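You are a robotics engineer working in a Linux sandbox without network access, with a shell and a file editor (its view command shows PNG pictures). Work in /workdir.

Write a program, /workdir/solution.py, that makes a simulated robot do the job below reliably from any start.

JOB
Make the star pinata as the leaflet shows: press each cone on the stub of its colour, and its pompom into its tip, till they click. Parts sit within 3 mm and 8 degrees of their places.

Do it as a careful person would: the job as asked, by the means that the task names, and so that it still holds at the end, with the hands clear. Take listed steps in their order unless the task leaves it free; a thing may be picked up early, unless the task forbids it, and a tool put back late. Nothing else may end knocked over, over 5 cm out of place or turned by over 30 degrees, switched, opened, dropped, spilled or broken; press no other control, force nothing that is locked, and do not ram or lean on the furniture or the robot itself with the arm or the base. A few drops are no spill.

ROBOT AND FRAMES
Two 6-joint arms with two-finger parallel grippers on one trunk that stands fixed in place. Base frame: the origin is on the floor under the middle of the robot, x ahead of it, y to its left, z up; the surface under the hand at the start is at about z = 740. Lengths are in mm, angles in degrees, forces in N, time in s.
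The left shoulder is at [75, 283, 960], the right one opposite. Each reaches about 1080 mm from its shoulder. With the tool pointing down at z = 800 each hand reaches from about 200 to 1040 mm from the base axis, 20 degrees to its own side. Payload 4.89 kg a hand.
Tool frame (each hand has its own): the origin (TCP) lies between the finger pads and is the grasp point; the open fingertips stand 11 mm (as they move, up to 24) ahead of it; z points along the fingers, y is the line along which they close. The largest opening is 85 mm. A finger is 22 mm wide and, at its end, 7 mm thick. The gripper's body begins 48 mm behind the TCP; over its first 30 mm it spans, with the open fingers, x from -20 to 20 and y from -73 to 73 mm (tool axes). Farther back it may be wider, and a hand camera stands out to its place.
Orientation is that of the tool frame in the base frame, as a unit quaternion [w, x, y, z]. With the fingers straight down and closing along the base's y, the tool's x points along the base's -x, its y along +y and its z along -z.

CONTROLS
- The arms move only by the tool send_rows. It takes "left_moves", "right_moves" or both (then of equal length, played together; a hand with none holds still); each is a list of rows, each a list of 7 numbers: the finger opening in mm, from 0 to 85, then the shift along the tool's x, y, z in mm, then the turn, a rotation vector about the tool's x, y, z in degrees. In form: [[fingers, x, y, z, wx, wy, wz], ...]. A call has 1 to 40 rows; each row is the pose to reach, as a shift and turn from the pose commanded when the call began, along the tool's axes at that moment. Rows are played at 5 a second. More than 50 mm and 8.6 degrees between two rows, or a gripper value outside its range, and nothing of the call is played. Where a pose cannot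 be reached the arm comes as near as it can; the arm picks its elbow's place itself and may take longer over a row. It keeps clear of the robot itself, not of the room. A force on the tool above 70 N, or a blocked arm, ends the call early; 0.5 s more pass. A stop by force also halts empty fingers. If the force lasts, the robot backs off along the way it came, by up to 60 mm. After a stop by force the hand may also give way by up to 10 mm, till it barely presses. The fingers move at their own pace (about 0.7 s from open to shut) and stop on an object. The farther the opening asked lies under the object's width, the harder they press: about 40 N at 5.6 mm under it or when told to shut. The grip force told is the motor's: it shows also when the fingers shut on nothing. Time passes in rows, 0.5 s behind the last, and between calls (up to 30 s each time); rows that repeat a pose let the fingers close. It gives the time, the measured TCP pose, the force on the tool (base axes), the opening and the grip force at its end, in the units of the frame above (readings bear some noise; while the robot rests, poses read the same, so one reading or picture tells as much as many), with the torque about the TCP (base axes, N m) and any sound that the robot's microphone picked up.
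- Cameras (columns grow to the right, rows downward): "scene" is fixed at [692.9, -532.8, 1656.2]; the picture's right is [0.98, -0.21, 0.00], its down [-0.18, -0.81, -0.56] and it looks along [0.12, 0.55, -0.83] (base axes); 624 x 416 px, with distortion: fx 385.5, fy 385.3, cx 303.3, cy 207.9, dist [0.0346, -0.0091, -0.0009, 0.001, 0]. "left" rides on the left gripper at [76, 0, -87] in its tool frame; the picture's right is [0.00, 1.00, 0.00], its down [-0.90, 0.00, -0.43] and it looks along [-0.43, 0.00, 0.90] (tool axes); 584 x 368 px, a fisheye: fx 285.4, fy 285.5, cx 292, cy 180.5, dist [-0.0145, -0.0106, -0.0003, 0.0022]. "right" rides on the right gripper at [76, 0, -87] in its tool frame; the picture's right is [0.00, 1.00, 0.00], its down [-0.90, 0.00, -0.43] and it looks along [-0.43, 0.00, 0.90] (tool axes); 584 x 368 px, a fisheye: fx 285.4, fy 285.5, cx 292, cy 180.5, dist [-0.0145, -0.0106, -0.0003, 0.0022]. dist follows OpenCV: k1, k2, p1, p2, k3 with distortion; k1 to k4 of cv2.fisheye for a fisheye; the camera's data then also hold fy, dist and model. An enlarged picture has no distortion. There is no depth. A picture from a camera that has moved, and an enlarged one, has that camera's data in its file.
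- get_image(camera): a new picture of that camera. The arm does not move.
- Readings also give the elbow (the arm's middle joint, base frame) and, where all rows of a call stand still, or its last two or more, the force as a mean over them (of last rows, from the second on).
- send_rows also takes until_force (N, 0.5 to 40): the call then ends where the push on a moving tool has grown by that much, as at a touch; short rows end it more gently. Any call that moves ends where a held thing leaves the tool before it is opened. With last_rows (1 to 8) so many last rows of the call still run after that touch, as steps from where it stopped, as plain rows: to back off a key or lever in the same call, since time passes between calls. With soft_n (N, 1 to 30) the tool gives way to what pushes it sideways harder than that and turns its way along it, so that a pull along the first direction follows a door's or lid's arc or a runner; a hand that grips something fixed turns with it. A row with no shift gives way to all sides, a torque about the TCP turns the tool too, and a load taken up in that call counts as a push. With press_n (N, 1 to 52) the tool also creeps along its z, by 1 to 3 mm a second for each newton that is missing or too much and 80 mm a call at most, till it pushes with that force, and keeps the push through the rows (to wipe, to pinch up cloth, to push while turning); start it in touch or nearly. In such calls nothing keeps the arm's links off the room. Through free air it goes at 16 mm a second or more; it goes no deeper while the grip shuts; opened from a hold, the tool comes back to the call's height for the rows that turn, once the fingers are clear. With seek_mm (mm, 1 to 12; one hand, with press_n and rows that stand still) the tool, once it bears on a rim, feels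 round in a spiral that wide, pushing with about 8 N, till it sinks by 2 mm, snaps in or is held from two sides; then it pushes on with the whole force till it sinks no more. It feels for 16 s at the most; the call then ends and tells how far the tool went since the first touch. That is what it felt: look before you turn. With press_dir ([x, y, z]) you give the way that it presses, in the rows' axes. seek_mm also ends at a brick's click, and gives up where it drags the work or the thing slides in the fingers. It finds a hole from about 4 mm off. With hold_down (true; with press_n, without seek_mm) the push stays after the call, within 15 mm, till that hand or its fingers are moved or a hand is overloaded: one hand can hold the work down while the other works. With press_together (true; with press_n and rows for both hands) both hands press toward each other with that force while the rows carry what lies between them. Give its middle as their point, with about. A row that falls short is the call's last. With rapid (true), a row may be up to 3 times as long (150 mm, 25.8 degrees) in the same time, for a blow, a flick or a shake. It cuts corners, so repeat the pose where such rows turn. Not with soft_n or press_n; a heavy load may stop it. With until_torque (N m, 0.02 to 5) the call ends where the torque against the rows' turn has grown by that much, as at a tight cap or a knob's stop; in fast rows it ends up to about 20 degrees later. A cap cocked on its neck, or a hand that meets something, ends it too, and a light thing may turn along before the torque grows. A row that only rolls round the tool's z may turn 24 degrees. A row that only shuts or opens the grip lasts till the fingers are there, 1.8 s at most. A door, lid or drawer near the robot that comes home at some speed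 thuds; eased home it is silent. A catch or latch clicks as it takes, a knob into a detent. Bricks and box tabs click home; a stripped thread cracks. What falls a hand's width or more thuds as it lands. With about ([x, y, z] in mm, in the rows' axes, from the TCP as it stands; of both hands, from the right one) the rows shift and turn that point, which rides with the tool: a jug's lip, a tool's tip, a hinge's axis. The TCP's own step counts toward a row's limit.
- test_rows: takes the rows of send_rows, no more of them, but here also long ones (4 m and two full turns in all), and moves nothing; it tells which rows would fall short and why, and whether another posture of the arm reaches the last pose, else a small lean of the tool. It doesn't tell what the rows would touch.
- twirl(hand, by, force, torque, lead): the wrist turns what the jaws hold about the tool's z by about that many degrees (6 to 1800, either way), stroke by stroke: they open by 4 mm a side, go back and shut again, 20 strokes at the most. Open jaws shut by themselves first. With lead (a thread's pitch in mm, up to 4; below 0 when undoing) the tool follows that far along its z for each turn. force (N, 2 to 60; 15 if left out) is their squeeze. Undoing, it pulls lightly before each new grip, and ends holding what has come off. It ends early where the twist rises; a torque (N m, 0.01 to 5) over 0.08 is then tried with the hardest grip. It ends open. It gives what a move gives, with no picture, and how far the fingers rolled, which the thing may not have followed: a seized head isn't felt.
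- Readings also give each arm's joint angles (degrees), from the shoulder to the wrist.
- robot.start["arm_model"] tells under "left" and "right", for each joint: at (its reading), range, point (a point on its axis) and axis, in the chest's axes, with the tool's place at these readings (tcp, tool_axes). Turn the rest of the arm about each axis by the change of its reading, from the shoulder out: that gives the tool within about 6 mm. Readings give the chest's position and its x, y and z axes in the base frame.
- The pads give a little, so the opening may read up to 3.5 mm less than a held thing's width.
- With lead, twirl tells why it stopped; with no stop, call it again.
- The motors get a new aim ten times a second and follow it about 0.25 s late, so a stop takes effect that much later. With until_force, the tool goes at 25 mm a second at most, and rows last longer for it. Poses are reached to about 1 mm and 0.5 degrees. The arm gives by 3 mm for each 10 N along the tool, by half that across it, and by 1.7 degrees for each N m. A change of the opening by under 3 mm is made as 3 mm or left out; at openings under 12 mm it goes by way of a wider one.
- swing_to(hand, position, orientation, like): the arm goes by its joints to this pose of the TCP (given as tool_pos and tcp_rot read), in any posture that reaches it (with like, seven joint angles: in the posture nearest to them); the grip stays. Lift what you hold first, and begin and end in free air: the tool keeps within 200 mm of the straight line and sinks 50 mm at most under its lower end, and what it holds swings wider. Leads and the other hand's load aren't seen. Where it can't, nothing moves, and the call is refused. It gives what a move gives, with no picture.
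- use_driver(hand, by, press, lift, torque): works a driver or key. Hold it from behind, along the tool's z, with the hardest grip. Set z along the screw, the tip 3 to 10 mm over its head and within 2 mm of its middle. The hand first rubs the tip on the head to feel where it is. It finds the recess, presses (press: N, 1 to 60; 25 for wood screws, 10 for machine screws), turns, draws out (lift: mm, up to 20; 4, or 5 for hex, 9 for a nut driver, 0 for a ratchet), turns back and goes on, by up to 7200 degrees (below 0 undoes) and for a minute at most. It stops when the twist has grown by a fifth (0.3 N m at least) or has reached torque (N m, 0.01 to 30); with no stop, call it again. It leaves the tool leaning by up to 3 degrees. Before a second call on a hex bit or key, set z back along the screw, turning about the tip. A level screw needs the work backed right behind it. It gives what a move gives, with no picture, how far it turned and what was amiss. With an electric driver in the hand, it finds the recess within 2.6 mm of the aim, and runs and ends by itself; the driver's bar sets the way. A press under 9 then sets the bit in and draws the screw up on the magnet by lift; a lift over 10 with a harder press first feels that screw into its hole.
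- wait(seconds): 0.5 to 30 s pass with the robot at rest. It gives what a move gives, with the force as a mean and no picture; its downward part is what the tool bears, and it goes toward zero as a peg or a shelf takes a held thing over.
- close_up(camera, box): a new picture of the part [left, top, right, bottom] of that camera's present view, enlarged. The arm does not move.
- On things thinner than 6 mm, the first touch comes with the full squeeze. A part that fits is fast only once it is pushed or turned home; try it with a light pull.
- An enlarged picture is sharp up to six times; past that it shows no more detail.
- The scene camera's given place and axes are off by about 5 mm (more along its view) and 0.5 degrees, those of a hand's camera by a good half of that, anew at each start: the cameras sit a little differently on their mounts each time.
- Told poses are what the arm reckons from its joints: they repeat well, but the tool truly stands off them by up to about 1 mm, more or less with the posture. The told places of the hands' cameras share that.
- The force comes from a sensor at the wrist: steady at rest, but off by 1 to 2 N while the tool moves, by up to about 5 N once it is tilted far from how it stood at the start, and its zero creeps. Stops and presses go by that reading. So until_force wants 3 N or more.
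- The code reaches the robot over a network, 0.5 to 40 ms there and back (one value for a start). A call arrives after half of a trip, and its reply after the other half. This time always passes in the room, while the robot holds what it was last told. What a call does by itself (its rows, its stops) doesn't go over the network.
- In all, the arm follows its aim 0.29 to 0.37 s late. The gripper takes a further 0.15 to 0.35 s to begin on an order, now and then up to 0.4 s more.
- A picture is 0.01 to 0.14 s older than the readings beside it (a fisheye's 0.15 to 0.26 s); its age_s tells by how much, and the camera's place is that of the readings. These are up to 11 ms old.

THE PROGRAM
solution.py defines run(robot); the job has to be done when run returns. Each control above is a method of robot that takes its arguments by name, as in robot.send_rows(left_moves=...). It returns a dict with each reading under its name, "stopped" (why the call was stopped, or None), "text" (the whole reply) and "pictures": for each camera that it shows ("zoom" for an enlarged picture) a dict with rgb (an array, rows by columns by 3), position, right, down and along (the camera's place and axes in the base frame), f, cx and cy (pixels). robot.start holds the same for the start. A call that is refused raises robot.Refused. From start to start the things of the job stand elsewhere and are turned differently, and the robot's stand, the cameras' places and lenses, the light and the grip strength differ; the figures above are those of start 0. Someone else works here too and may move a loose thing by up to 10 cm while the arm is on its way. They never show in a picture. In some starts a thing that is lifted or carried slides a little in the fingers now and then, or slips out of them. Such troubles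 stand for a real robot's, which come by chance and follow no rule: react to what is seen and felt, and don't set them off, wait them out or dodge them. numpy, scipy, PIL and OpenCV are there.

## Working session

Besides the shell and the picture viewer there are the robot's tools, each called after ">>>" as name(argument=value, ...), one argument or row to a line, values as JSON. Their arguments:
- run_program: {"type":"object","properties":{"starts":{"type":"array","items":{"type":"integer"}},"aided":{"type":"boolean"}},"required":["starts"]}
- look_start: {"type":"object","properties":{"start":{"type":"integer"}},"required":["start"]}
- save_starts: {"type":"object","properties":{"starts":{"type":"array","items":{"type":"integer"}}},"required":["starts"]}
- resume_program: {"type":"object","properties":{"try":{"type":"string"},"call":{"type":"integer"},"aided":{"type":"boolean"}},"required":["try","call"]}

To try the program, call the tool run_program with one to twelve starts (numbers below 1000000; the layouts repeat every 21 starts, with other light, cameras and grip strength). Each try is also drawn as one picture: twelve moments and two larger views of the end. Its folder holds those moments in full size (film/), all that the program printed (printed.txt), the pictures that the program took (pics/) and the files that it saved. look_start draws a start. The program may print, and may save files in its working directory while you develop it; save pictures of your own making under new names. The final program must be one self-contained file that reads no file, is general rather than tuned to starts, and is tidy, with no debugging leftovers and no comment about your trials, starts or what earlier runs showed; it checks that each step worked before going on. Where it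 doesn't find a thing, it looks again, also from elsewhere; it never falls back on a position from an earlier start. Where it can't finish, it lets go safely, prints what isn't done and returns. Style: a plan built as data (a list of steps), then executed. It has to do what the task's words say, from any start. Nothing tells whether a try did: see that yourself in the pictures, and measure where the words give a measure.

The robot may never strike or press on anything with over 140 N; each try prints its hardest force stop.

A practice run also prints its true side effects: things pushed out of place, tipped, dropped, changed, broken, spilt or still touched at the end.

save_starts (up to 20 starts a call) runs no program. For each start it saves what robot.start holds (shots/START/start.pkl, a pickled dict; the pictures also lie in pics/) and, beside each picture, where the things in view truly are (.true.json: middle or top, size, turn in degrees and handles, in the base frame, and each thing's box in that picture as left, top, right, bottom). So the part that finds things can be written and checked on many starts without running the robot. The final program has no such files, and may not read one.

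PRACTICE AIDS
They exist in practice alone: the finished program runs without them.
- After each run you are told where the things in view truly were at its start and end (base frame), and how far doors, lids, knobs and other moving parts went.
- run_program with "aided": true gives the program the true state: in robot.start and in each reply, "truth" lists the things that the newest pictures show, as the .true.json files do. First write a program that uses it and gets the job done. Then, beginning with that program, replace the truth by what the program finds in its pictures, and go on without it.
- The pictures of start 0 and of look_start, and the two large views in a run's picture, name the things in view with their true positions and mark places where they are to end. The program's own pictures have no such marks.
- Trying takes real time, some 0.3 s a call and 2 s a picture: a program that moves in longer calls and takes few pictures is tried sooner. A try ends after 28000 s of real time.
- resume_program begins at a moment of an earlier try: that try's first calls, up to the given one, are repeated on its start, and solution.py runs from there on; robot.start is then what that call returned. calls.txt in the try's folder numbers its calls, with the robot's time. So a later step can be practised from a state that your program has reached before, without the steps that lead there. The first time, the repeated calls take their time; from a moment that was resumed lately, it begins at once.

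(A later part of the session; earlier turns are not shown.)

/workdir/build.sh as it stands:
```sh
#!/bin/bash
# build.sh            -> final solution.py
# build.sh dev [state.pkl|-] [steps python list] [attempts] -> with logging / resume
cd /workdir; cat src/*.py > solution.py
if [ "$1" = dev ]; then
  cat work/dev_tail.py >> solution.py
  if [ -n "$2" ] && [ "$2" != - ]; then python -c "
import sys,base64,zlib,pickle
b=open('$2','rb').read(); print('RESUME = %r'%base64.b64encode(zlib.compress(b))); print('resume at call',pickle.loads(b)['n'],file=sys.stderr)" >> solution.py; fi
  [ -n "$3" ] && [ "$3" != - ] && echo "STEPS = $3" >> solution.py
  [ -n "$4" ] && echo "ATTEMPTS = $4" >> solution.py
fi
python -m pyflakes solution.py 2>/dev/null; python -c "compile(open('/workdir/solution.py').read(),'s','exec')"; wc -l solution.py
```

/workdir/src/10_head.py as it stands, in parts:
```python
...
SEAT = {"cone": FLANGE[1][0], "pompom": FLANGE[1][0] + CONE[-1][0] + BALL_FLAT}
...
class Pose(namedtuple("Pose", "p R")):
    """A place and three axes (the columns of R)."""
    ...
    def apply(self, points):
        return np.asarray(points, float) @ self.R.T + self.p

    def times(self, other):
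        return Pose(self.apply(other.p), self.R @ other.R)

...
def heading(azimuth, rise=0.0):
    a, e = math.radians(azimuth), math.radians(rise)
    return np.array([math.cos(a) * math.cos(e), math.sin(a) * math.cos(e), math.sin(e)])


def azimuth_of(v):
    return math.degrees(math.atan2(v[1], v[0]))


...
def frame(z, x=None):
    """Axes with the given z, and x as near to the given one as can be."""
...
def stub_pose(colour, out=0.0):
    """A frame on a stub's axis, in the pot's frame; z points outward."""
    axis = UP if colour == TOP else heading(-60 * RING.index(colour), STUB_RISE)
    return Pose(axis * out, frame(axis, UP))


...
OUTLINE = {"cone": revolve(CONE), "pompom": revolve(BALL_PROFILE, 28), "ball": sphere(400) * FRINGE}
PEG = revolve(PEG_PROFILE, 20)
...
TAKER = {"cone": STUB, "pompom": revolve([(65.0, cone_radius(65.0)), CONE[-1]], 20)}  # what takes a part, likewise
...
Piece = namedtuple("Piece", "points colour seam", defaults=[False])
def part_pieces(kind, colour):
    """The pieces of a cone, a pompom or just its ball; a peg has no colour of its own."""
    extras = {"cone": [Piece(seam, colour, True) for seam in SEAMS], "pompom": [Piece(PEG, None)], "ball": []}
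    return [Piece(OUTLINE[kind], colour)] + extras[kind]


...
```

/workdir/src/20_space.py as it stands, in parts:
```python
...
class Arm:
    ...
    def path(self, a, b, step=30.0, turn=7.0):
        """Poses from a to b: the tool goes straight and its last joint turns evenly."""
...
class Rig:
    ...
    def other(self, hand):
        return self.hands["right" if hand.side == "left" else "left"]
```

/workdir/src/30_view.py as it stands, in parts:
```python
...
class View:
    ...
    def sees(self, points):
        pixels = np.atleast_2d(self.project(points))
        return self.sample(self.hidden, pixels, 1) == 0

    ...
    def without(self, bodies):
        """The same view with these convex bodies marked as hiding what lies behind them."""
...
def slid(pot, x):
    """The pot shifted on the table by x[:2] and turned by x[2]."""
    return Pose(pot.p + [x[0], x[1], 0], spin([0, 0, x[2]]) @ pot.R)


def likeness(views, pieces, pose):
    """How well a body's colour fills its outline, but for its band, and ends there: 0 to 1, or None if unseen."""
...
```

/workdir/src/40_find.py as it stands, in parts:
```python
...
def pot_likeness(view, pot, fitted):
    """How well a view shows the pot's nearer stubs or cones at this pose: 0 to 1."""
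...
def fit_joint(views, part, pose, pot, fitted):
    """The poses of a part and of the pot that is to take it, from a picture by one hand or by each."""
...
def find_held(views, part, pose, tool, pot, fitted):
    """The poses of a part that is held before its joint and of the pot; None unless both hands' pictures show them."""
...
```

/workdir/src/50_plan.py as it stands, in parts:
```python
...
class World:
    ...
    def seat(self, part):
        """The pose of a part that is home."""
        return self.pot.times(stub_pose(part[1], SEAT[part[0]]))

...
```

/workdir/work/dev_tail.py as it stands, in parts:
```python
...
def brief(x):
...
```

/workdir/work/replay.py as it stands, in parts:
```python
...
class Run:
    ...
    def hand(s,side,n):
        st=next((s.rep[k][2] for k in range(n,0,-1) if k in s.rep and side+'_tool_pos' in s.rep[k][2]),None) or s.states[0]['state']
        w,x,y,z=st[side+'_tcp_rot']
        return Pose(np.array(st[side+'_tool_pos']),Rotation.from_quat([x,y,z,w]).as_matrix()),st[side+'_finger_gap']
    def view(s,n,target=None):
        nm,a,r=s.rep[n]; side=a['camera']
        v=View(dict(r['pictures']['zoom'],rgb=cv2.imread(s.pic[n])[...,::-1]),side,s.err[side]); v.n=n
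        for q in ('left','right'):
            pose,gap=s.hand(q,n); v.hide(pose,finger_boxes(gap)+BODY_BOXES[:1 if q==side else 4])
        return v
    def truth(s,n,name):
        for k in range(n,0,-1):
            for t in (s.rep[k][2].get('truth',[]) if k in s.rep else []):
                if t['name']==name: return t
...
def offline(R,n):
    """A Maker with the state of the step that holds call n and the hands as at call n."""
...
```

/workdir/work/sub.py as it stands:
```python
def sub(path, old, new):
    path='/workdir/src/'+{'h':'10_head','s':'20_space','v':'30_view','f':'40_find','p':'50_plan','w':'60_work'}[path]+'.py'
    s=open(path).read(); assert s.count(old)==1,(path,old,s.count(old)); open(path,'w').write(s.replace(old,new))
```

```bash
cd /workdir; cat > work/t21.py <<'EOF'
exec(open('/workdir/work/replay.py').read())
for name,part,pairs in (('030_start7',('cone','orange'),[60]),('029_start0',('cone','yellow'),[257])):
    R=Run(name)
    for n in pairs:
        m=offline(R,n); W=m.world; side=R.rep[n][1]['camera']; tool=R.hand(side,n)[0]
        t=R.truth(n+1,part[1]+' '+part[0]); ax=heading(azimuth_of(W.seat(part).z),90-t['tilt']); pose=Pose(np.array(t['centre'])-ax*(45.9 if part[0]=='cone' else -7),frame(ax))
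        views=[R.view(n),R.view(n+1)]
        r0=find_held(views,part,pose,tool,W.pot,W.fitted)
        for off in ([25,10,5],[10,-8,3],[-12,0,0],[0,15,0],[0,0,10],[40,0,0]):
            r=find_held(views,part,pose,tool,slid(W.pot,off),W.fitted)
            print(name,off,None if r is None else (r[1].times(stub_pose(part[1],58)).p-r0[1].times(stub_pose(part[1],58)).p, r[0].p-r0[0].p))
EOF
python work/t21.py 2>&1 | grep -v "^ *like" | tail -20
```

```text
030_start7 [25, 10, 5] (array([10.92,  8.36,  0.19]), array([0.24, 0.04, 0.1 ]))
030_start7 [10, -8, 3] (array([-0.  , -0.01, -0.01]), array([-0.  , -0.01, -0.01]))
030_start7 [-12, 0, 0] (array([-0.,  0., -0.]), array([-0.04, -0.02,  0.01]))
030_start7 [0, 15, 0] (array([-0.02, -0.02, -0.02]), array([-0.03, -0.02, -0.01]))
030_start7 [0, 0, 10] (array([-0., -0., -0.]), array([-0.02, -0.01,  0.01]))
030_start7 [40, 0, 0] (array([28.77, -0.22, -1.43]), array([0.35, 0.12, 0.28]))
029_start0 [25, 10, 5] (array([20.61,  9.24,  0.59]), array([-0.03, -0.03, -0.08]))
029_start0 [10, -8, 3] (array([-0.03, -0.12, -0.06]), array([ 0.02,  0.04, -0.02]))
029_start0 [-12, 0, 0] (array([-0.  , -0.  , -0.02]), array([ 0.05,  0.02, -0.01]))
029_start0 [0, 15, 0] (array([ 0.  , -0.  ,  0.01]), array([0.04, 0.03, 0.03]))
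029_start0 [0, 0, 10] (array([ 0.01, -0.03, -0.09]), array([ 0.02,  0.04, -0.04]))
029_start0 [40, 0, 0] None
```

```bash
cd /workdir; cat > work/t21.py <<'EOF'
exec(open('/workdir/work/replay.py').read())
for name,part,pairs in (('030_start7',('cone','orange'),[60]),('029_start0',('cone','yellow'),[257]),('030_start7',('pompom','orange'),[101]),('030_start1',('pompom','orange'),[91])):
    R=Run(name)
    for n in pairs:
        m=offline(R,n); W=m.world; side=R.rep[n][1]['camera']; tool=R.hand(side,n)[0]
        t=R.truth(n+1,part[1]+' '+part[0]); ax=heading(azimuth_of(W.seat(part).z),90-t['tilt']); pose=Pose(np.array(t['centre'])-ax*(45.9 if part[0]=='cone' else -7),frame(ax))
        views=[R.view(n),R.view(n+1)]
        r0=find_held(views,part,pose,tool,W.pot,W.fitted)
        taker=stub_pose(part[1],SEAT['cone']).apply(TAKER[part[0]])
        for off in ([0,0,0],[25,10,5],[10,-8,3],[-25,0,0],[0,25,0],[0,-25,0],[40,0,0]):
            r=find_held(views,part,pose,tool,slid(W.pot,off),W.fitted)
            if r is None: print(name,off,None); continue
            vs=[v.without([r[0].apply(part_pieces(*part)[0].points)]) for v in views]
            print(name,off,np.round(r[1].times(stub_pose(part[1],SEAT[part[0]])).p-r0[1].times(stub_pose(part[1],SEAT[part[0]])).p,1), 'taker',[brief(likeness([v],[Piece(taker,part[1])],r[1])) for v in views],'hid',[brief(likeness([v],[Piece(taker,part[1])],r[1])) for v in vs],'pot',[round(pot_likeness(v,r[1],W.fitted),2) for v in vs])
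EOF
python work/t21.py 2>&1 | grep -v "^ *like\|^= " | tail -40
```

```text
Traceback (most recent call last):
  File "/workdir/work/t21.py", line 14, in <module>
    print(name,off,np.round(r[1].times(stub_pose(part[1],SEAT[part[0]])).p-r0[1].times(stub_pose(part[1],SEAT[part[0]])).p,1), 'taker',[brief(likeness([v],[Piece(taker,part[1])],r[1])) for v in views],'hid',[brief(likeness([v],[Piece(taker,part[1])],r[1])) for v in vs],'pot',[round(pot_likeness(v,r[1],W.fitted),2) for v in vs])
                                                                                                                                        ^^^^^
NameError: name 'brief' is not defined
```

```bash
cd /workdir; sed -i '1a brief=lambda x: None if x is None else round(x,2)' work/t21.py; python work/t21.py 2>&1 | grep -v "^ *like\|^= " | tail -40
```

```text
030_start7 [0, 0, 0] [0. 0. 0.] taker [0.88, 0.93] hid [0.95, 0.93] pot [0.97, 0.98]
030_start7 [25, 10, 5] [10.9  8.4  0.2] taker [0.56, 0.54] hid [0.55, 0.58] pot [0.55, 0.64]
030_start7 [10, -8, 3] [-0. -0. -0.] taker [0.88, 0.93] hid [0.95, 0.93] pot [0.97, 0.98]
030_start7 [-25, 0, 0] [-16.3   0.9   1.2] taker [0.47, 0.6] hid [0.52, 0.6] pot [0.45, 0.59]
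030_start7 [0, 25, 0] [ 3.  18.2  0.1] taker [0.46, 0.5] hid [0.51, 0.43] pot [0.57, 0.47]
030_start7 [0, -25, 0] [ -2.7 -10.6  -1.2] taker [0.66, 0.48] hid [0.69, 0.48] pot [0.75, 0.67]
030_start7 [40, 0, 0] [28.8 -0.2 -1.4] taker [0.2, 0.49] hid [0.2, 0.49] pot [0.26, 0.49]
029_start0 [0, 0, 0] [0. 0. 0.] taker [0.66, 0.85] hid [0.86, 0.91] pot [0.67, 0.91]
029_start0 [25, 10, 5] [20.6  9.2  0.6] taker [0.36, 0.63] hid [0.38, 0.6] pot [0.38, 0.5]
029_start0 [10, -8, 3] [-0.  -0.1 -0.1] taker [0.66, 0.85] hid [0.86, 0.92] pot [0.67, 0.91]
029_start0 [-25, 0, 0] None
029_start0 [0, 25, 0] [ 4.6 22.4 -1.9] taker [0.43, 0.5] hid [0.41, 0.51] pot [0.34, 0.5]
029_start0 [0, -25, 0] [ -1.8 -21.7   0.9] taker [0.55, 0.45] hid [None, 0.45] pot [0.18, 0.45]
029_start0 [40, 0, 0] None
030_start7 [0, 0, 0] [0. 0. 0.] taker [0.92, 0.93] hid [0.92, 0.93] pot [0.0, 0.0]
030_start7 [25, 10, 5] None
030_start7 [10, -8, 3] None
030_start7 [-25, 0, 0] None
030_start7 [0, 25, 0] None
030_start7 [0, -25, 0] None
030_start7 [40, 0, 0] None
030_start1 [0, 0, 0] [0. 0. 0.] taker [0.78, 0.94] hid [0.78, 0.94] pot [0.97, 0.0]
030_start1 [25, 10, 5] None
030_start1 [10, -8, 3] None
030_start1 [-25, 0, 0] None
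030_start1 [0, 25, 0] [ 2.4 21.7 -3.5] taker [0.67, None] hid [0.67, None] pot [0.0, 0.0]
030_start1 [0, -25, 0] None
030_start1 [40, 0, 0] None
```

```bash
cd /workdir; cat work/sub.py; python - <<'EOF'
import sys; sys.path.insert(0,'work')
from sub import sub
sub('f','''        own, other = copies = [copy.copy(view) for view in views]
        poses = fit_joint(copies, part, rough, pot, fitted)
        scores = [likeness([view], part_pieces(*part), poses[0]) or 0.0 for view in copies]
        if kind == "pompom":  # from the side a finger hides the ball, but the peg has to show
            scores[1] = other.sees(poses[0].apply(PEG[:40])).mean()
        scores.append(max(likeness([view], [Piece(taker, colour)], poses[1]) or 0.0 for view in (own, other)))
        if min(scores) > 0.45 and np.mean(scores) > best_score:
''','''        copies = [copy.copy(view) for view in views]
        poses = fit_joint(copies, part, rough, pot, fitted)
        scores = [likeness([view], part_pieces(*part), poses[0]) or 0.0 for view in copies]
        if kind == "pompom":  # from the side a finger hides the ball, but the peg has to show
            scores[1] = copies[1].sees(poses[0].apply(PEG[:40])).mean()
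        beyond = [view.without([poses[0].apply(OUTLINE[kind])]) for view in copies]
        met = max(likeness([view], [Piece(taker, colour)], poses[1]) or 0.0 for view in beyond)
        if met > 0.74 and min(scores) > 0.45 and np.mean(scores) > best_score:
''')
EOF
./build.sh dev; python work/t21.py 2>&1 | grep -v "^ *like\|^= " | grep -v None
```

```text
def sub(path, old, new):
    path='/workdir/src/'+{'h':'10_head','s':'20_space','v':'30_view','f':'40_find','p':'50_plan','w':'60_work'}[path]+'.py'
    s=open(path).read(); assert s.count(old)==1,(path,old,s.count(old)); open(path,'w').write(s.replace(old,new))
2200 solution.py
030_start7 [0, 0, 0] [0. 0. 0.] taker [0.88, 0.93] hid [0.95, 0.93] pot [0.97, 0.98]
030_start7 [10, -8, 3] [-0. -0. -0.] taker [0.88, 0.93] hid [0.95, 0.93] pot [0.97, 0.98]
029_start0 [0, 0, 0] [0. 0. 0.] taker [0.66, 0.85] hid [0.86, 0.91] pot [0.67, 0.91]
029_start0 [10, -8, 3] [-0.  -0.1 -0.1] taker [0.66, 0.85] hid [0.86, 0.92] pot [0.67, 0.91]
030_start7 [0, 0, 0] [0. 0. 0.] taker [0.92, 0.93] hid [0.92, 0.93] pot [0.0, 0.0]
030_start1 [0, 0, 0] [0. 0. 0.] taker [0.78, 0.94] hid [0.78, 0.94] pot [0.97, 0.0]
```

```bash
cd /workdir; df -h . | tail -1; du -sh runs runs/029_start0
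```

```text
/dev/vda        252G  2.0G   80G   3% /
443M	runs
```

>>> run_program(
  starts=[1,2,3,4,5,6,7,8,9,10,11,12],
  aided=true,
)

```text
start 1: the program ran to its end; ended at 812 s after 396 calls; force stops 0; side effects: none; picture: runs/031_start1/film.png
truly, at the start (base frame, mm): papered pinata pot middle [791.0, 21.0, 812.0], turned 119.0 degrees; yellow cone middle [640.0, 310.0, 756.0], turned -51.0 degrees; red cone middle [885.0, 482.0, 762.0], turned 175.0 degrees; blue cone middle [784.0, 354.0, 765.0], turned 176.0 degrees; orange cone middle [770.0, 262.0, 765.0], turned 121.0 degrees; green cone middle [709.0, 382.0, 765.0], turned 14.0 degrees; pink cone middle [836.0, 347.0, 765.0], turned -21.0 degrees; purple cone middle [890.0, 277.0, 765.0], turned 3.0 degrees; yellow pompom middle [735.0, -260.0, 768.0], turned -90.0 degrees; red pompom middle [889.0, -400.0, 750.0], turned -36.0 degrees; blue pompom middle [865.0, -195.0, 768.0], turned -90.0 degrees; orange pompom middle [735.0, -195.0, 768.0], turned -90.0 degrees; green pompom middle [735.0, -400.0, 750.0], turned -38.0 degrees; pink pompom middle [638.0, -199.0, 749.0], turned -93.0 degrees; purple pompom middle [677.0, -314.0, 750.0], turned 89.0 degrees; pompom board middle [800.0, -260.0, 751.0], turned -90.0 degrees
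truly, at the end (base frame, mm): papered pinata pot middle [749.0, 60.0, 812.0], turned -160.0 degrees; yellow cone middle [749.0, 60.0, 934.0], turned 131.0 degrees; red cone middle [660.0, 28.0, 874.0], turned -69.0 degrees; blue cone middle [732.0, -33.0, 874.0], turned -2.0 degrees; orange cone middle [820.0, -1.0, 874.0], turned 55.0 degrees; green cone middle [837.0, 92.0, 874.0], turned 113.0 degrees; pink cone middle [765.0, 153.0, 874.0], turned 172.0 degrees; purple cone middle [677.0, 121.0, 874.0], turned -126.0 degrees; yellow pompom middle [735.0, -260.0, 768.0], turned -90.0 degrees; red pompom middle [889.0, -400.0, 750.0], turned -36.0 degrees; blue pompom middle [865.0, -195.0, 768.0], turned -90.0 degrees; orange pompom middle [857.0, -32.0, 897.0], turned -139.0 degrees; green pompom middle [735.0, -400.0, 750.0], turned -38.0 degrees; pink pompom middle [638.0, -199.0, 749.0], turned -93.0 degrees; purple pompom middle [677.0, -314.0, 750.0], turned 89.0 degrees
m mid [ 634.7 -192.5  747.4] az 25 tilt 0 [truth #387 [ 638. -199.  749.] tilt 66 yaw -93.0]
        green pompom mid [ 729.8 -396.2  744.4] az -81 tilt 0 [truth #387 [ 735. -400.  750.] tilt 66 yaw -38.0]
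        yellow pompom mid [ 733.7 -259.8  770.9] az -34 tilt 0 [truth #387 [ 735. -260.  768.] tilt 0 yaw -90.0]
        cone board <[801.3 348.5 749. ] z az 0.0 tilt 0.0 x az 0.0> [truth #387 [800. 350. 744.] tilt 0 yaw -90.0]
        pompom board <[ 798.6 -259.9  762. ] z az 0.0 tilt 0.0 x az 0.0> [truth #378 [ 800. -260.  751.] tilt 0 yaw -90.0]
        leaflet <[1138.6   88.2  868.6] z az -10.9 tilt 30.0 x az 79.1> (2.5s)
present (pompom, blue) right
  watch (pompom, blue) right
    #388 t792 L 17 rows  -> [611.8 -94.4 996.6] F[-0.4  1.4  0.4] gap 80.0/0 of 80.0
fetch (pompom, blue) right
  #389 t796 R 13 rows  -> [ 849.4 -198.4  877.6] F[ 0.4 -0.5  0.3] gap 80.3/0 of 80.0
  #390 close_up right
  = locate 1/1 views blue pompom mid [ 865.  -195.6  768.6] az 0 tilt 0 [truth #390 [ 865. -195.  768.] tilt 0 yaw -90.0] like (0.96) (0.2s)
  = choose_grasp Grasp(cost 1.9 <[ 855.9 -193.2  793.3] z az -15.0 tilt 152.0 x az 165.0> open 37 direct True) load <[ 0. -0. 20.] z az -180.0 tilt 152.0 x az 0.0> (2.6s)
  #391 t801 R 9 rows  -> [ 836.1 -187.9  832.7] F[ 1.2 -0.2  1.2] gap 37.1/0 of 37.0
  #392 close_up right
  = locate 2/2 views blue pompom mid [ 864.7 -195.6  768.6] az 0 tilt 0 [truth #392 [ 865. -195.  768.] tilt 0 yaw -90.0] like (0.96, 0.95) (0.5s)
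  = choose_grasp Grasp(cost 1.8 <[ 855.6 -193.1  793.2] z az -15.0 tilt 152.0 x az 165.0> open 37 direct True) load <[ 0.  0. 20.] z az -180.0 tilt 152.0 x az 0.0> (0.4s)
  #393 t803 R 1 rows  -> [ 835.1 -187.2  833. ] F[ 0.9 -0.8  1.2] gap 37.1/0 of 37.0
  take (pompom, blue) right Grasp(cost 1.8 <[ 855.6 -193.1  793.2] z az -15.0 tilt 152.0 x az 165.0> open 37 direct True)
    #394 t804 R 11 rows {'until_force': 5} -> [ 842.3 -189.9  819. ] F[ 0.6 -0.3  0.7] gap 37.1/0 of 37.0 right hand out of reach, approached as far as the arm can: row 5 (row 5: the arm would meet the other arm; short by 7.0 mm and 0.0 degrees)
fit pompom blue: the right arm fell short
#395 t809 L 17 rows  -> [ 499.1  399.5 1098.8] F[ 0.2  0.  -0.2] gap 80.0/0 of 80.0
#396 t812 R 14 rows  -> [ 499.6 -397.  1101.7] F[ 0.5  0.2 -0.4] gap 37.1/0 of 37.0
LEFT [('fit', 'pompom', 'blue'), ('fit', 'pompom', 'red'), ('fit', 'pompom', 'purple'), ('fit', 'pompom', 'pink'), ('fit', 'pompom', 'green'), ('fit', 'pompom', 'yellow'), ('inspect',)]

start 2: the program ran to its end; ended at 1260 s after 649 calls; force stops 0; side effects: none; picture: runs/031_start2/film.png
truly, at the start (base frame, mm): papered pinata pot middle [795.0, 81.0, 812.0], turned 57.0 degrees; yellow cone middle [833.0, 194.0, 756.0], turned -57.0 degrees; red cone middle [956.0, 498.0, 756.0], turned -30.0 degrees; blue cone middle [772.0, 353.0, 765.0], turned 28.0 degrees; orange cone middle [894.0, 150.0, 756.0], turned -92.0 degrees; green cone middle [687.0, 412.0, 763.0], turned -76.0 degrees; pink cone middle [785.0, 462.0, 767.0], turned -25.0 degrees; purple cone middle [857.0, 360.0, 765.0], turned 106.0 degrees; yellow pompom middle [669.0, -391.0, 750.0], turned 172.0 degrees; red pompom middle [800.0, -195.0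, 768.0], turned -90.0 degrees; blue pompom middle [865.0, -195.0, 768.0], turned -90.0 degrees; orange pompom middle [692.0, -226.0, 749.0], turned -118.0 degrees; green pompom middle [754.0, -393.0, 750.0], turned -25.0 degrees; pink pompom middle [818.0, -401.0, 749.0], turned -42.0 degrees; purple pompom middle [909.0, -342.0, 750.0], turned 92.0 degrees; cone board middle [809.0, 355.0, 744.0], turned -88.0 degrees
truly, at the end (base frame, mm): papered pinata pot middle [748.0, 50.0, 812.0], turned 80.0 degrees; yellow cone middle [748.0, 50.0, 934.0], turned 152.0 degrees; red cone middle [764.0, 143.0, 874.0], turned -120.0 degrees; blue cone middle [675.0, 111.0, 874.0], turned -126.0 degrees; orange cone middle [659.0, 18.0, 874.0], turned -65.0 degrees; green cone middle [731.0, -43.0, 874.0], turned -6.0 degrees; pink cone middle [820.0, -10.0, 874.0], turned 53.0 degrees; purple cone middle [836.0, 82.0, 874.0], turned 113.0 degrees; yellow pompom middle [748.0, 50.0, 987.0], turned -112.0 degrees; red pompom middle [772.0, 190.0, 897.0], turned -17.0 degrees; blue pompom middle [639.0, 142.0, 897.0], turned 43.0 degrees; orange pompom middle [614.0, 2.0, 897.0], turned -21.0 degrees; green pompom middle [723.0, -90.0, 897.0], turned 61.0 degrees; pink pompom middle [856.0, -41.0, 897.0], turned 77.0 degrees; purple pompom middle [881.0, 99.0, 897.0], turned -161.0 degrees
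0 | yellow pompom mid [ 750.2   50.2 1015.3] az -118 tilt 12 [truth #627 [ 750.   50. 1016.] tilt 12 yaw -112.0] | pot [749.2  51.  831.1] yaw 79.6 [truth #627 [748.  50. 812.] tilt 0 yaw 80.0] (0.9s)
  #628 t1231 R 4 rows  -> [ 743.2   36.5 1026.2] F[ 1.  -2.9  0.6] gap 25.9/30 of 17.0
  #629 close_up right
  #630 close_up left
    like (0.80, 0.74) taker (0.82, 0.80)
  = measure seat [-0.7 -0.4 21.3] lean 0.2 peg [-0.7 -0.3 -5.9] moved [0.4 0.3 0. ] 1.0 | yellow pompom mid [ 748.8   51.5 1007.2] az -57 tilt 0 [truth #630 [ 748.   51. 1008.] tilt 0 yaw -112.0] | pot [747.8  52.4 830.8] yaw 79.9 [truth #630 [748.  50. 812.] tilt 0 yaw 80.0] (0.7s)
  #631 t1233 R 2 rows  -> [ 742.3   35.5 1024.9] F[ 1.5 -2.7  0.7] gap 25.9/30 of 17.0
  #632 t1235 R 10 rows {'until_force': 5} -> [ 742.5   35.7 1006.5] F[ 1.6 -2.4  4.4] gap 25.9/30 of 17.0
  #633 close_up right
  #634 close_up left
    like (0.73, 0.66) taker (0.68, 0.70)
  = way_left 0.7 pot [747.7  51.7 831.4] yaw 79.9 [truth #634 [748.  50. 812.] tilt 0 yaw 80.0] (0.6s)
  press (pompom, yellow) right 0.72
    #635 t1237 R 2 rows  -> [ 742.3   35.5 1006.3] F[ 1.8 -1.7  9.5] gap 25.9/30 of 17.0
    #636 t1238 R 2 rows  -> [ 742.1   35.9 1005.1] F[ 2.  -0.5 15.8] gap 25.9/30 of 17.0 heard: snap
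    #637 t1239 R 3 rows  -> [ 742.2   36.1 1005.1] F[ 1.9 -1.3  8.4] gap 25.9/30 of 17.0
  #638 t1241 R 2 rows  -> [ 742.2   36.1 1005.2] F[ 1.  -2.4  0.8] gap 37.8/0 of 37.9
  #639 t1243 R 6 rows  -> [ 729.4    1.6 1027.6] F[ 1.2 -2.7  0.5] gap 37.8/0 of 37.9
check (pompom, yellow) right
  #640 close_up right
  = fit_joint (7.78, -0.23, 5.51) pot moved [-1.  -1.5  0.3]
    like (0.83) taker (0.69)
==== step 18 ('inspect',) after call 640 wall 11:42:12
inspect
  #641 t1247 R 16 rows  -> [ 500.3 -399.6 1100.4] F[ 0.6 -0.2  0.7] gap 37.8/0 of 37.9
  #642 t1250 L 13 rows  -> [ 643.5  105.7 1076. ] F[0.7 1.  0. ] gap 80.6/0 of 80.0
  #643 close_up left
  = pot_likeness 0.91 (0.0s)
  = locate_pot [748.1  49.8 830.3] yaw 79.8 [truth #643 [748.  50. 812.] tilt 0 yaw 80.0] (0.1s)
  #644 close_up left
  #645 t1253 L 10 rows  -> [ 500.8  400.2 1101.6] F[0.1 0.4 0.3] gap 80.6/0 of 80.0
  #646 t1256 R 14 rows  -> [ 650.8  -14.9 1075.8] F[ 0.3 -1.9  0. ] gap 80.3/0 of 80.0
  #647 close_up right
  = pot_likeness 0.92 (0.0s)
  = locate_pot [748.3  49.9 830.3] yaw 79.7 [truth #647 [748.  50. 812.] tilt 0 yaw 80.0] (0.1s)
  #648 close_up right
#649 t1260 R 12 rows  -> [ 499.4 -399.8 1099.8] F[ 0.8 -0.6  0.7] gap 80.3/0 of 80.0
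LEFT []

start 3: the program ran to its end; ended at 765 s after 379 calls; force stops 0; side effects: none; picture: runs/031_start3/film.png
truly, at the start (base frame, mm): papered pinata pot middle [859.0, 84.0, 812.0], turned -40.0 degrees; yellow cone middle [754.0, 229.0, 763.0], turned -22.0 degrees; red cone middle [917.0, 472.0, 762.0], turned -119.0 degrees; blue cone middle [774.0, 350.0, 795.0], turned -90.0 degrees; orange cone middle [850.0, 274.0, 795.0], turned -90.0 degrees; green cone middle [722.0, 426.0, 763.0], turned -91.0 degrees; pink cone middle [806.0, 427.0, 765.0], turned -26.0 degrees; purple cone middle [913.0, 304.0, 765.0], turned -64.0 degrees; yellow pompom middle [725.0, -219.0, 750.0], turned -139.0 degrees; red pompom middle [850.0, -195.0, 768.0], turned -90.0 degrees; blue pompom middle [915.0, -195.0, 768.0], turned -90.0 degrees; orange pompom middle [858.0, -388.0, 750.0], turned -145.0 degrees; green pompom middle [727.0, -347.0, 750.0], turned -112.0 degrees; pink pompom middle [924.0, -376.0, 749.0], turned -1.0 degrees; purple pompom middle [803.0, -378.0, 749.0], turned 50.0 degrees; pompom board middle [850.0, -260.0, 751.0], turned -90.0 degrees
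truly, at the end (base frame, mm): papered pinata pot middle [750.0, 38.0, 812.0], turned -161.0 degrees; yellow cone middle [750.0, 38.0, 934.0], turned 5.0 degrees; red cone middle [661.0, 7.0, 874.0], turned -69.0 degrees; blue cone middle [732.0, -55.0, 874.0], turned -179.0 degrees; orange cone middle [821.0, -23.0, 874.0], turned -103.0 degrees; green cone middle [838.0, 70.0, 874.0], turned 115.0 degrees; pink cone middle [767.0, 131.0, 874.0], turned 173.0 degrees; purple cone middle [678.0, 99.0, 874.0], turned -125.0 degrees; yellow pompom middle [725.0, -219.0, 750.0], turned -139.0 degrees; red pompom middle [850.0, -195.0, 768.0], turned -90.0 degrees; blue pompom middle [915.0, -195.0, 768.0], turned -90.0 degrees; orange pompom middle [857.0, -54.0, 897.0], turned 102.0 degrees; green pompom middle [727.0, -347.0, 750.0], turned -112.0 degrees; pink pompom middle [924.0, -376.0, 749.0], turned -1.0 degrees; purple pompom middle [803.0, -378.0, 749.0], turned 50.0 degrees
66 t732 L 17 rows  -> [ 501.   399.5 1102. ] F[ 0.  -0.3 -0.6] gap 79.9/0 of 80.0
  #367 t735 R 13 rows  -> [ 500.3 -401.5 1099.8] F[-0.2  0.2  1. ] gap 80.4/0 of 80.0
  survey
    #368 t738 L 13 rows  -> [ 729.6  130.2 1150.2] F[-0.4 -0.2 -0.4] gap 84.7/0 of 85.0
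    #369 close_up left
    #370 t741 L 11 rows  -> [ 729.8  399.8 1150.1] F[-0.4 -0.4 -0.4] gap 84.7/0 of 85.0
    #371 close_up left
    #372 t745 R 13 rows  -> [ 730.7 -130.4 1148.8] F[-0.8 -0.2  1.4] gap 85.2/0 of 85.0
    #373 close_up right
    #374 t748 R 11 rows  -> [ 728.9 -400.1 1151. ] F[-0.5  0.3  0.8] gap 85.2/0 of 85.0
    #375 close_up right
    = notice [749.4  37.6 829.4] yaw -160.6 [truth #375 [750.  38. 812.] tilt 0 yaw -161.0]
        blue pompom mid [ 914.2 -196.7  768.1] az -167 tilt 0 [truth #375 [ 915. -195.  768.] tilt 0 yaw -90.0]
        red pompom mid [ 849.8 -196.6  767.9] az -95 tilt 0 [truth #375 [ 850. -195.  768.] tilt 0 yaw -90.0]
        purple pompom mid [ 801.3 -385.5  742.9] az 14 tilt 0 [truth #375 [ 803. -378.  749.] tilt 66 yaw 50.0]
        pink pompom mid [ 924.3 -383.8  744.5] az -89 tilt 0 [truth #375 [ 924. -376.  749.] tilt 66 yaw -1.0]
        green pompom mid [ 728.2 -342.5  744.3] az 165 tilt 0 [truth #375 [ 727. -347.  750.] tilt 66 yaw -112.0]
        yellow pompom mid [ 729.2 -216.3  743.5] az -7 tilt 0 [truth #375 [ 725. -219.  750.] tilt 66 yaw -139.0]
        cone board <[848.3 349.1 749. ] z az 0.0 tilt 0.0 x az 0.0> [truth #375 [850. 350. 744.] tilt 0 yaw -90.0]
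        pompom board <[ 849.8 -261.1  762. ] z az 0.0 tilt 0.0 x az 0.0> [truth #366 [ 850. -260.  751.] tilt 0 yaw -90.0]
        leaflet <[1152.3  -60.7  868.6] z az 12.6 tilt 30.0 x az -77.4> (2.4s)
present (pompom, blue) right
  watch (pompom, blue) right
    #376 t754 L 18 rows  -> [ 614.9 -116.3  997.8] F[-0.8 -0.2 -0.2] gap 79.9/0 of 80.0
fetch (pompom, blue) right
  #377 t757 R 14 rows  -> [ 876.9 -229.4  915.3] F[ 0.7 -0.3  0.9] gap 79.9/0 of 80.0 right hand out of reach, approached as far as the arm can: row 10 (row 10: the arm would meet the other arm; short by 18.0 mm and 1.0 degrees)
fit pompom blue: the right arm fell short
#378 t761 L 17 rows  -> [ 500.6  399.9 1099.5] F[-0.5 -0.7 -0.6] gap 79.9/0 of 80.0
#379 t765 R 13 rows  -> [ 498.3 -398.6 1098.9] F[0.1 0.5 0.6] gap 80.4/0 of 80.0
LEFT [('fit', 'pompom', 'blue'), ('fit', 'pompom', 'red'), ('fit', 'pompom', 'purple'), ('fit', 'pompom', 'pink'), ('fit', 'pompom', 'green'), ('fit', 'pompom', 'yellow'), ('inspect',)]

start 4: the program ran to its end; ended at 625 s after 321 calls; force stops 0; side effects: pinata cone yellow on the floor; picture: runs/031_start4/film.png
truly, at the start (base frame, mm): papered pinata pot middle [769.0, 32.0, 812.0], turned -35.0 degrees; yellow cone middle [650.0, 283.0, 756.0], turned -32.0 degrees; red cone middle [924.0, 501.0, 756.0], turned -142.0 degrees; blue cone middle [772.0, 365.0, 765.0], turned -157.0 degrees; orange cone middle [876.0, 338.0, 765.0], turned 174.0 degrees; green cone middle [642.0, 364.0, 758.0], turned -158.0 degrees; pink cone middle [811.0, 254.0, 765.0], turned 16.0 degrees; purple cone middle [889.0, 412.0, 765.0], turned -116.0 degrees; yellow pompom middle [735.0, -260.0, 768.0], turned -90.0 degrees; red pompom middle [675.0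, -232.0, 750.0], turned 123.0 degrees; blue pompom middle [865.0, -195.0, 768.0], turned -90.0 degrees; orange pompom middle [735.0, -195.0, 768.0], turned -90.0 degrees; green pompom middle [892.0, -375.0, 750.0], turned 153.0 degrees; pink pompom middle [702.0, -385.0, 749.0], turned -153.0 degrees; purple pompom middle [807.0, -373.0, 750.0], turned 154.0 degrees; cone board middle [800.0, 350.0, 744.0], turned -90.0 degrees
truly, at the end (base frame, mm): papered pinata pot middle [755.0, 3.0, 812.0], turned -141.0 degrees; yellow cone middle [132.0, 238.0, 16.0], turned -79.0 degrees; red cone middle [683.0, -57.0, 874.0], turned -156.0 degrees; blue cone middle [771.0, -90.0, 874.0], turned 15.0 degrees; orange cone middle [844.0, -30.0, 874.0], turned 72.0 degrees; green cone middle [828.0, 63.0, 874.0], turned -66.0 degrees; pink cone middle [740.0, 96.0, 874.0], turned -168.0 degrees; purple cone middle [667.0, 36.0, 874.0], turned -108.0 degrees; yellow pompom middle [735.0, -260.0, 768.0], turned -90.0 degrees; red pompom middle [675.0, -232.0, 750.0], turned 123.0 degrees; blue pompom middle [865.0, -195.0, 768.0], turned -90.0 degrees; orange pompom middle [735.0, -195.0, 768.0], turned -90.0 degrees; green pompom middle [892.0, -375.0, 750.0], turned 153.0 degrees; pink pompom middle [702.0, -385.0, 749.0], turned -153.0 degrees; purple pompom middle [807.0, -373.0, 750.0], turned 154.0 degrees
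up right
    #314 t609 R 11 rows  -> [ 730.9 -399.9 1148.9] F[-0.2  0.   0. ] gap 85.2/0 of 85.0
    #315 close_up right
    = notice [756.2   2.7 831.7] yaw -140.6 [truth #315 [755.   3. 812.] tilt 0 yaw -141.0]
        yellow cone mid [ 730.4 -271.5  793.6] az -153 tilt 2 [truth #315 [132. 238.  16.] tilt 101 yaw -79.0]
        orange pompom mid [ 736.3 -196.2  770.6] az 51 tilt 0 [truth #315 [ 735. -195.  768.] tilt 0 yaw -90.0]
        blue pompom mid [ 865.3 -196.   769.6] az -20 tilt 0 [truth #315 [ 865. -195.  768.] tilt 0 yaw -90.0]
        red pompom mid [ 678.8 -237.8  746.5] az 16 tilt 0 [truth #315 [ 675. -232.  750.] tilt 66 yaw 123.0]
        purple pompom mid [ 813.2 -376.7  746.1] az 69 tilt 0 [truth #315 [ 807. -373.  750.] tilt 66 yaw 154.0]
        pink pompom mid [ 709.8 -387.   743.6] az 54 tilt 0 [truth #315 [ 702. -385.  749.] tilt 66 yaw -153.0]
        green pompom mid [ 898.7 -379.7  745.9] az -97 tilt 0 [truth #315 [ 892. -375.  750.] tilt 66 yaw 153.0]
        yellow pompom mid [ 736.2 -261.2  770.5] az -122 tilt 0 [truth #315 [ 735. -260.  768.] tilt 0 yaw -90.0]
        cone board <[800.3 348.7 749. ] z az 0.0 tilt 0.0 x az 0.0> [truth #315 [800. 350. 744.] tilt 0 yaw -90.0]
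        pompom board <[ 801.4 -260.7  762. ] z az 0.0 tilt 0.0 x az 0.0> [truth #306 [ 800. -260.  751.] tilt 0 yaw -90.0]
        leaflet <[1079.6  118.1  868.6] z az 10.0 tilt 30.0 x az -80.0> (2.9s)
present (cone, yellow) right
  watch (cone, yellow) right
    #316 t616 L 16 rows  -> [ 654.5   74.1 1004.8] F[ 0.9 -1.7  0.1] gap 79.9/0 of 80.0
fetch (cone, yellow) right
  #317 t619 R 10 rows  -> [ 692.1 -280.8  936. ] F[-0.1  0.2  0.1] gap 80.4/0 of 80.0
  #318 close_up right
  = locate 0/1 views yellow cone mid [ 730.4 -271.5  793.6] az -153 tilt 2 [truth #318 [132. 238.  16.] tilt 101 yaw -79.0] like (0.32) (0.2s)
  #319 close_up right
  = locate 0/1 views yellow cone mid [ 730.4 -271.5  793.6] az -153 tilt 2 [truth #319 [132. 238.  16.] tilt 101 yaw -79.0] like (0.33) (0.1s)
fit cone yellow: the yellow cone is not where it was
#320 t623 L 14 rows  -> [ 499.5  398.8 1101.3] F[-0.5 -0.9 -1.3] gap 79.9/0 of 80.0
#321 t625 R 9 rows  -> [ 501.  -401.  1099.3] F[ 0.1 -0.1 -0.4] gap 80.4/0 of 80.0
LEFT [('fit', 'cone', 'yellow'), ('station', 'pompom'), ('fit', 'pompom', 'orange'), ('fit', 'pompom', 'blue'), ('fit', 'pompom', 'red'), ('fit', 'pompom', 'purple'), ('fit', 'pompom', 'pink'), ('fit', 'pompom', 'green'), ('fit', 'pompom', 'yellow'), ('inspect',)]

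start 5: the program ran to its end; ended at 930 s after 454 calls; force stops 0; side effects: none; picture: runs/031_start5/film.png
truly, at the start (base frame, mm): papered pinata pot middle [811.0, -17.0, 812.0], turned 175.0 degrees; yellow cone middle [731.0, 129.0, 762.0], turned 29.0 degrees; red cone middle [984.0, 365.0, 756.0], turned -161.0 degrees; blue cone middle [792.0, 278.0, 765.0], turned -166.0 degrees; orange cone middle [694.0, 244.0, 765.0], turned -54.0 degrees; green cone middle [795.0, 157.0, 765.0], turned -47.0 degrees; pink cone middle [765.0, 349.0, 765.0], turned -63.0 degrees; purple cone middle [872.0, 290.0, 765.0], turned -114.0 degrees; yellow pompom middle [678.0, -303.0, 750.0], turned 110.0 degrees; red pompom middle [800.0, -295.0, 768.0], turned -90.0 degrees; blue pompom middle [677.0, -372.0, 750.0], turned -119.0 degrees; orange pompom middle [735.0, -295.0, 768.0], turned -90.0 degrees; green pompom middle [886.0, -490.0, 750.0], turned -173.0 degrees; pink pompom middle [726.0, -523.0, 750.0], turned 56.0 degrees; purple pompom middle [798.0, -492.0, 750.0], turned -160.0 degrees; pompom board middle [800.0, -360.0, 751.0], turned -90.0 degrees
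truly, at the end (base frame, mm): papered pinata pot middle [750.0, -39.0, 812.0], turned -161.0 degrees; yellow cone middle [750.0, -39.0, 934.0], turned 82.0 degrees; red cone middle [661.0, -69.0, 874.0], turned 56.0 degrees; blue cone middle [732.0, -131.0, 874.0], turned -8.0 degrees; orange cone middle [821.0, -101.0, 874.0], turned 52.0 degrees; green cone middle [840.0, -9.0, 874.0], turned 114.0 degrees; pink cone middle [769.0, 54.0, 874.0], turned 176.0 degrees; purple cone middle [680.0, 23.0, 874.0], turned -127.0 degrees; yellow pompom middle [678.0, -303.0, 750.0], turned 110.0 degrees; red pompom middle [800.0, -295.0, 768.0], turned -90.0 degrees; blue pompom middle [840.0, -553.0, 749.0], turned 91.0 degrees; orange pompom middle [857.0, -133.0, 897.0], turned -142.0 degrees; green pompom middle [886.0, -490.0, 750.0], turned -173.0 degrees; pink pompom middle [726.0, -523.0, 750.0], turned 56.0 degrees; purple pompom middle [798.0, -492.0, 750.0], turned -160.0 degrees
.  750.] tilt 66 yaw 110.0]
        cone board <[798.8 261.2 749. ] z az 0.0 tilt 0.0 x az 0.0> [truth #443 [800. 263. 744.] tilt 0 yaw -89.0]
        pompom board <[ 799.7 -359.5  762. ] z az 0.0 tilt 0.0 x az 0.0> [truth #445 [ 800. -360.  751.] tilt 0 yaw -90.0]
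        leaflet <[1063.2  -63.7  868.6] z az -8.7 tilt 30.0 x az 81.3> (2.6s)
present (pompom, blue) right
  watch (pompom, blue) right
    #446 t913 L 19 rows  -> [ 611.6 -195.4  998.7] F[ 1.  -1.5  1.4] gap 80.3/0 of 80.0
fetch (pompom, blue) right
  #447 t916 R 13 rows  -> [ 831.5 -557.4  851.7] F[-0.1  0.   1.1] gap 80.0/0 of 80.0
  #448 close_up right
  = locate 1/1 views blue pompom mid [ 840.8 -551.8  750.3] az -68 tilt 64 [truth #448 [ 840. -553.  749.] tilt 66 yaw 91.0] like (0.89) (0.2s)
  = choose_grasp Grasp(cost 0.8 <[ 842.9 -557.1  771.3] z az -68.3 tilt 178.0 x az 123.7> open 37 direct True) load <[-0.  0. 18.] z az -168.0 tilt 114.0 x az 12.3> (0.5s)
  #449 t919 R 11 rows  -> [ 839.4 -556.   824.8] F[-0.7 -0.1  1.8] gap 37.4/0 of 37.0 right hand out of reach, approached as far as the arm can: row 7 (row 7: the arm would meet the other arm; short by 3.0 mm and 4.0 degrees)
  #450 close_up right
  = locate 2/2 views blue pompom mid [ 840.2 -551.5  750.6] az -66 tilt 67 [truth #450 [ 840. -553.  749.] tilt 66 yaw 91.0] like (0.89, 0.86) (0.5s)
  = choose_grasp Grasp(cost 0.9 <[ 842.9 -557.7  771.3] z az 113.6 tilt 178.9 x az 125.6> open 37 direct True) load <[ 0. -0. 18.] z az -168.0 tilt 114.0 x az 12.3> (0.2s)
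  #451 t921 R 2 rows  -> [ 839.7 -555.8  823.9] F[-0.1 -0.5  1.3] gap 37.4/0 of 37.0 right hand out of reach, approached as far as the arm can: row 1 (row 1: the arm would meet the other arm; short by 4.0 mm and 4.0 degrees)
  take (pompom, blue) right Grasp(cost 0.9 <[ 842.9 -557.7  771.3] z az 113.6 tilt 178.9 x az 125.6> open 37 direct True)
    #452 t922 R 12 rows {'until_force': 5} -> [ 839.7 -555.8  823.9] F[-0.2 -0.7  1.5] gap 37.4/0 of 37.0 right hand out of reach, approached as far as the arm can: row 1 (row 1: the arm would meet the other arm; short by 5.0 mm and 1.0 degrees)
fit pompom blue: the right arm fell short
#453 t926 L 18 rows  -> [ 501.8  400.2 1100.4] F[-0.1 -0.4  0.4] gap 80.3/0 of 80.0
#454 t930 R 14 rows  -> [ 498.9 -401.8 1098.9] F[-0.3  0.5  1.8] gap 37.4/0 of 37.0
LEFT [('fit', 'pompom', 'blue'), ('fit', 'pompom', 'red'), ('fit', 'pompom', 'purple'), ('fit', 'pompom', 'pink'), ('fit', 'pompom', 'green'), ('fit', 'pompom', 'yellow'), ('inspect',)]

start 6: the program ran to its end; ended at 1766 s after 927 calls; force stops 0; side effects: none; picture: runs/031_start6/film.png
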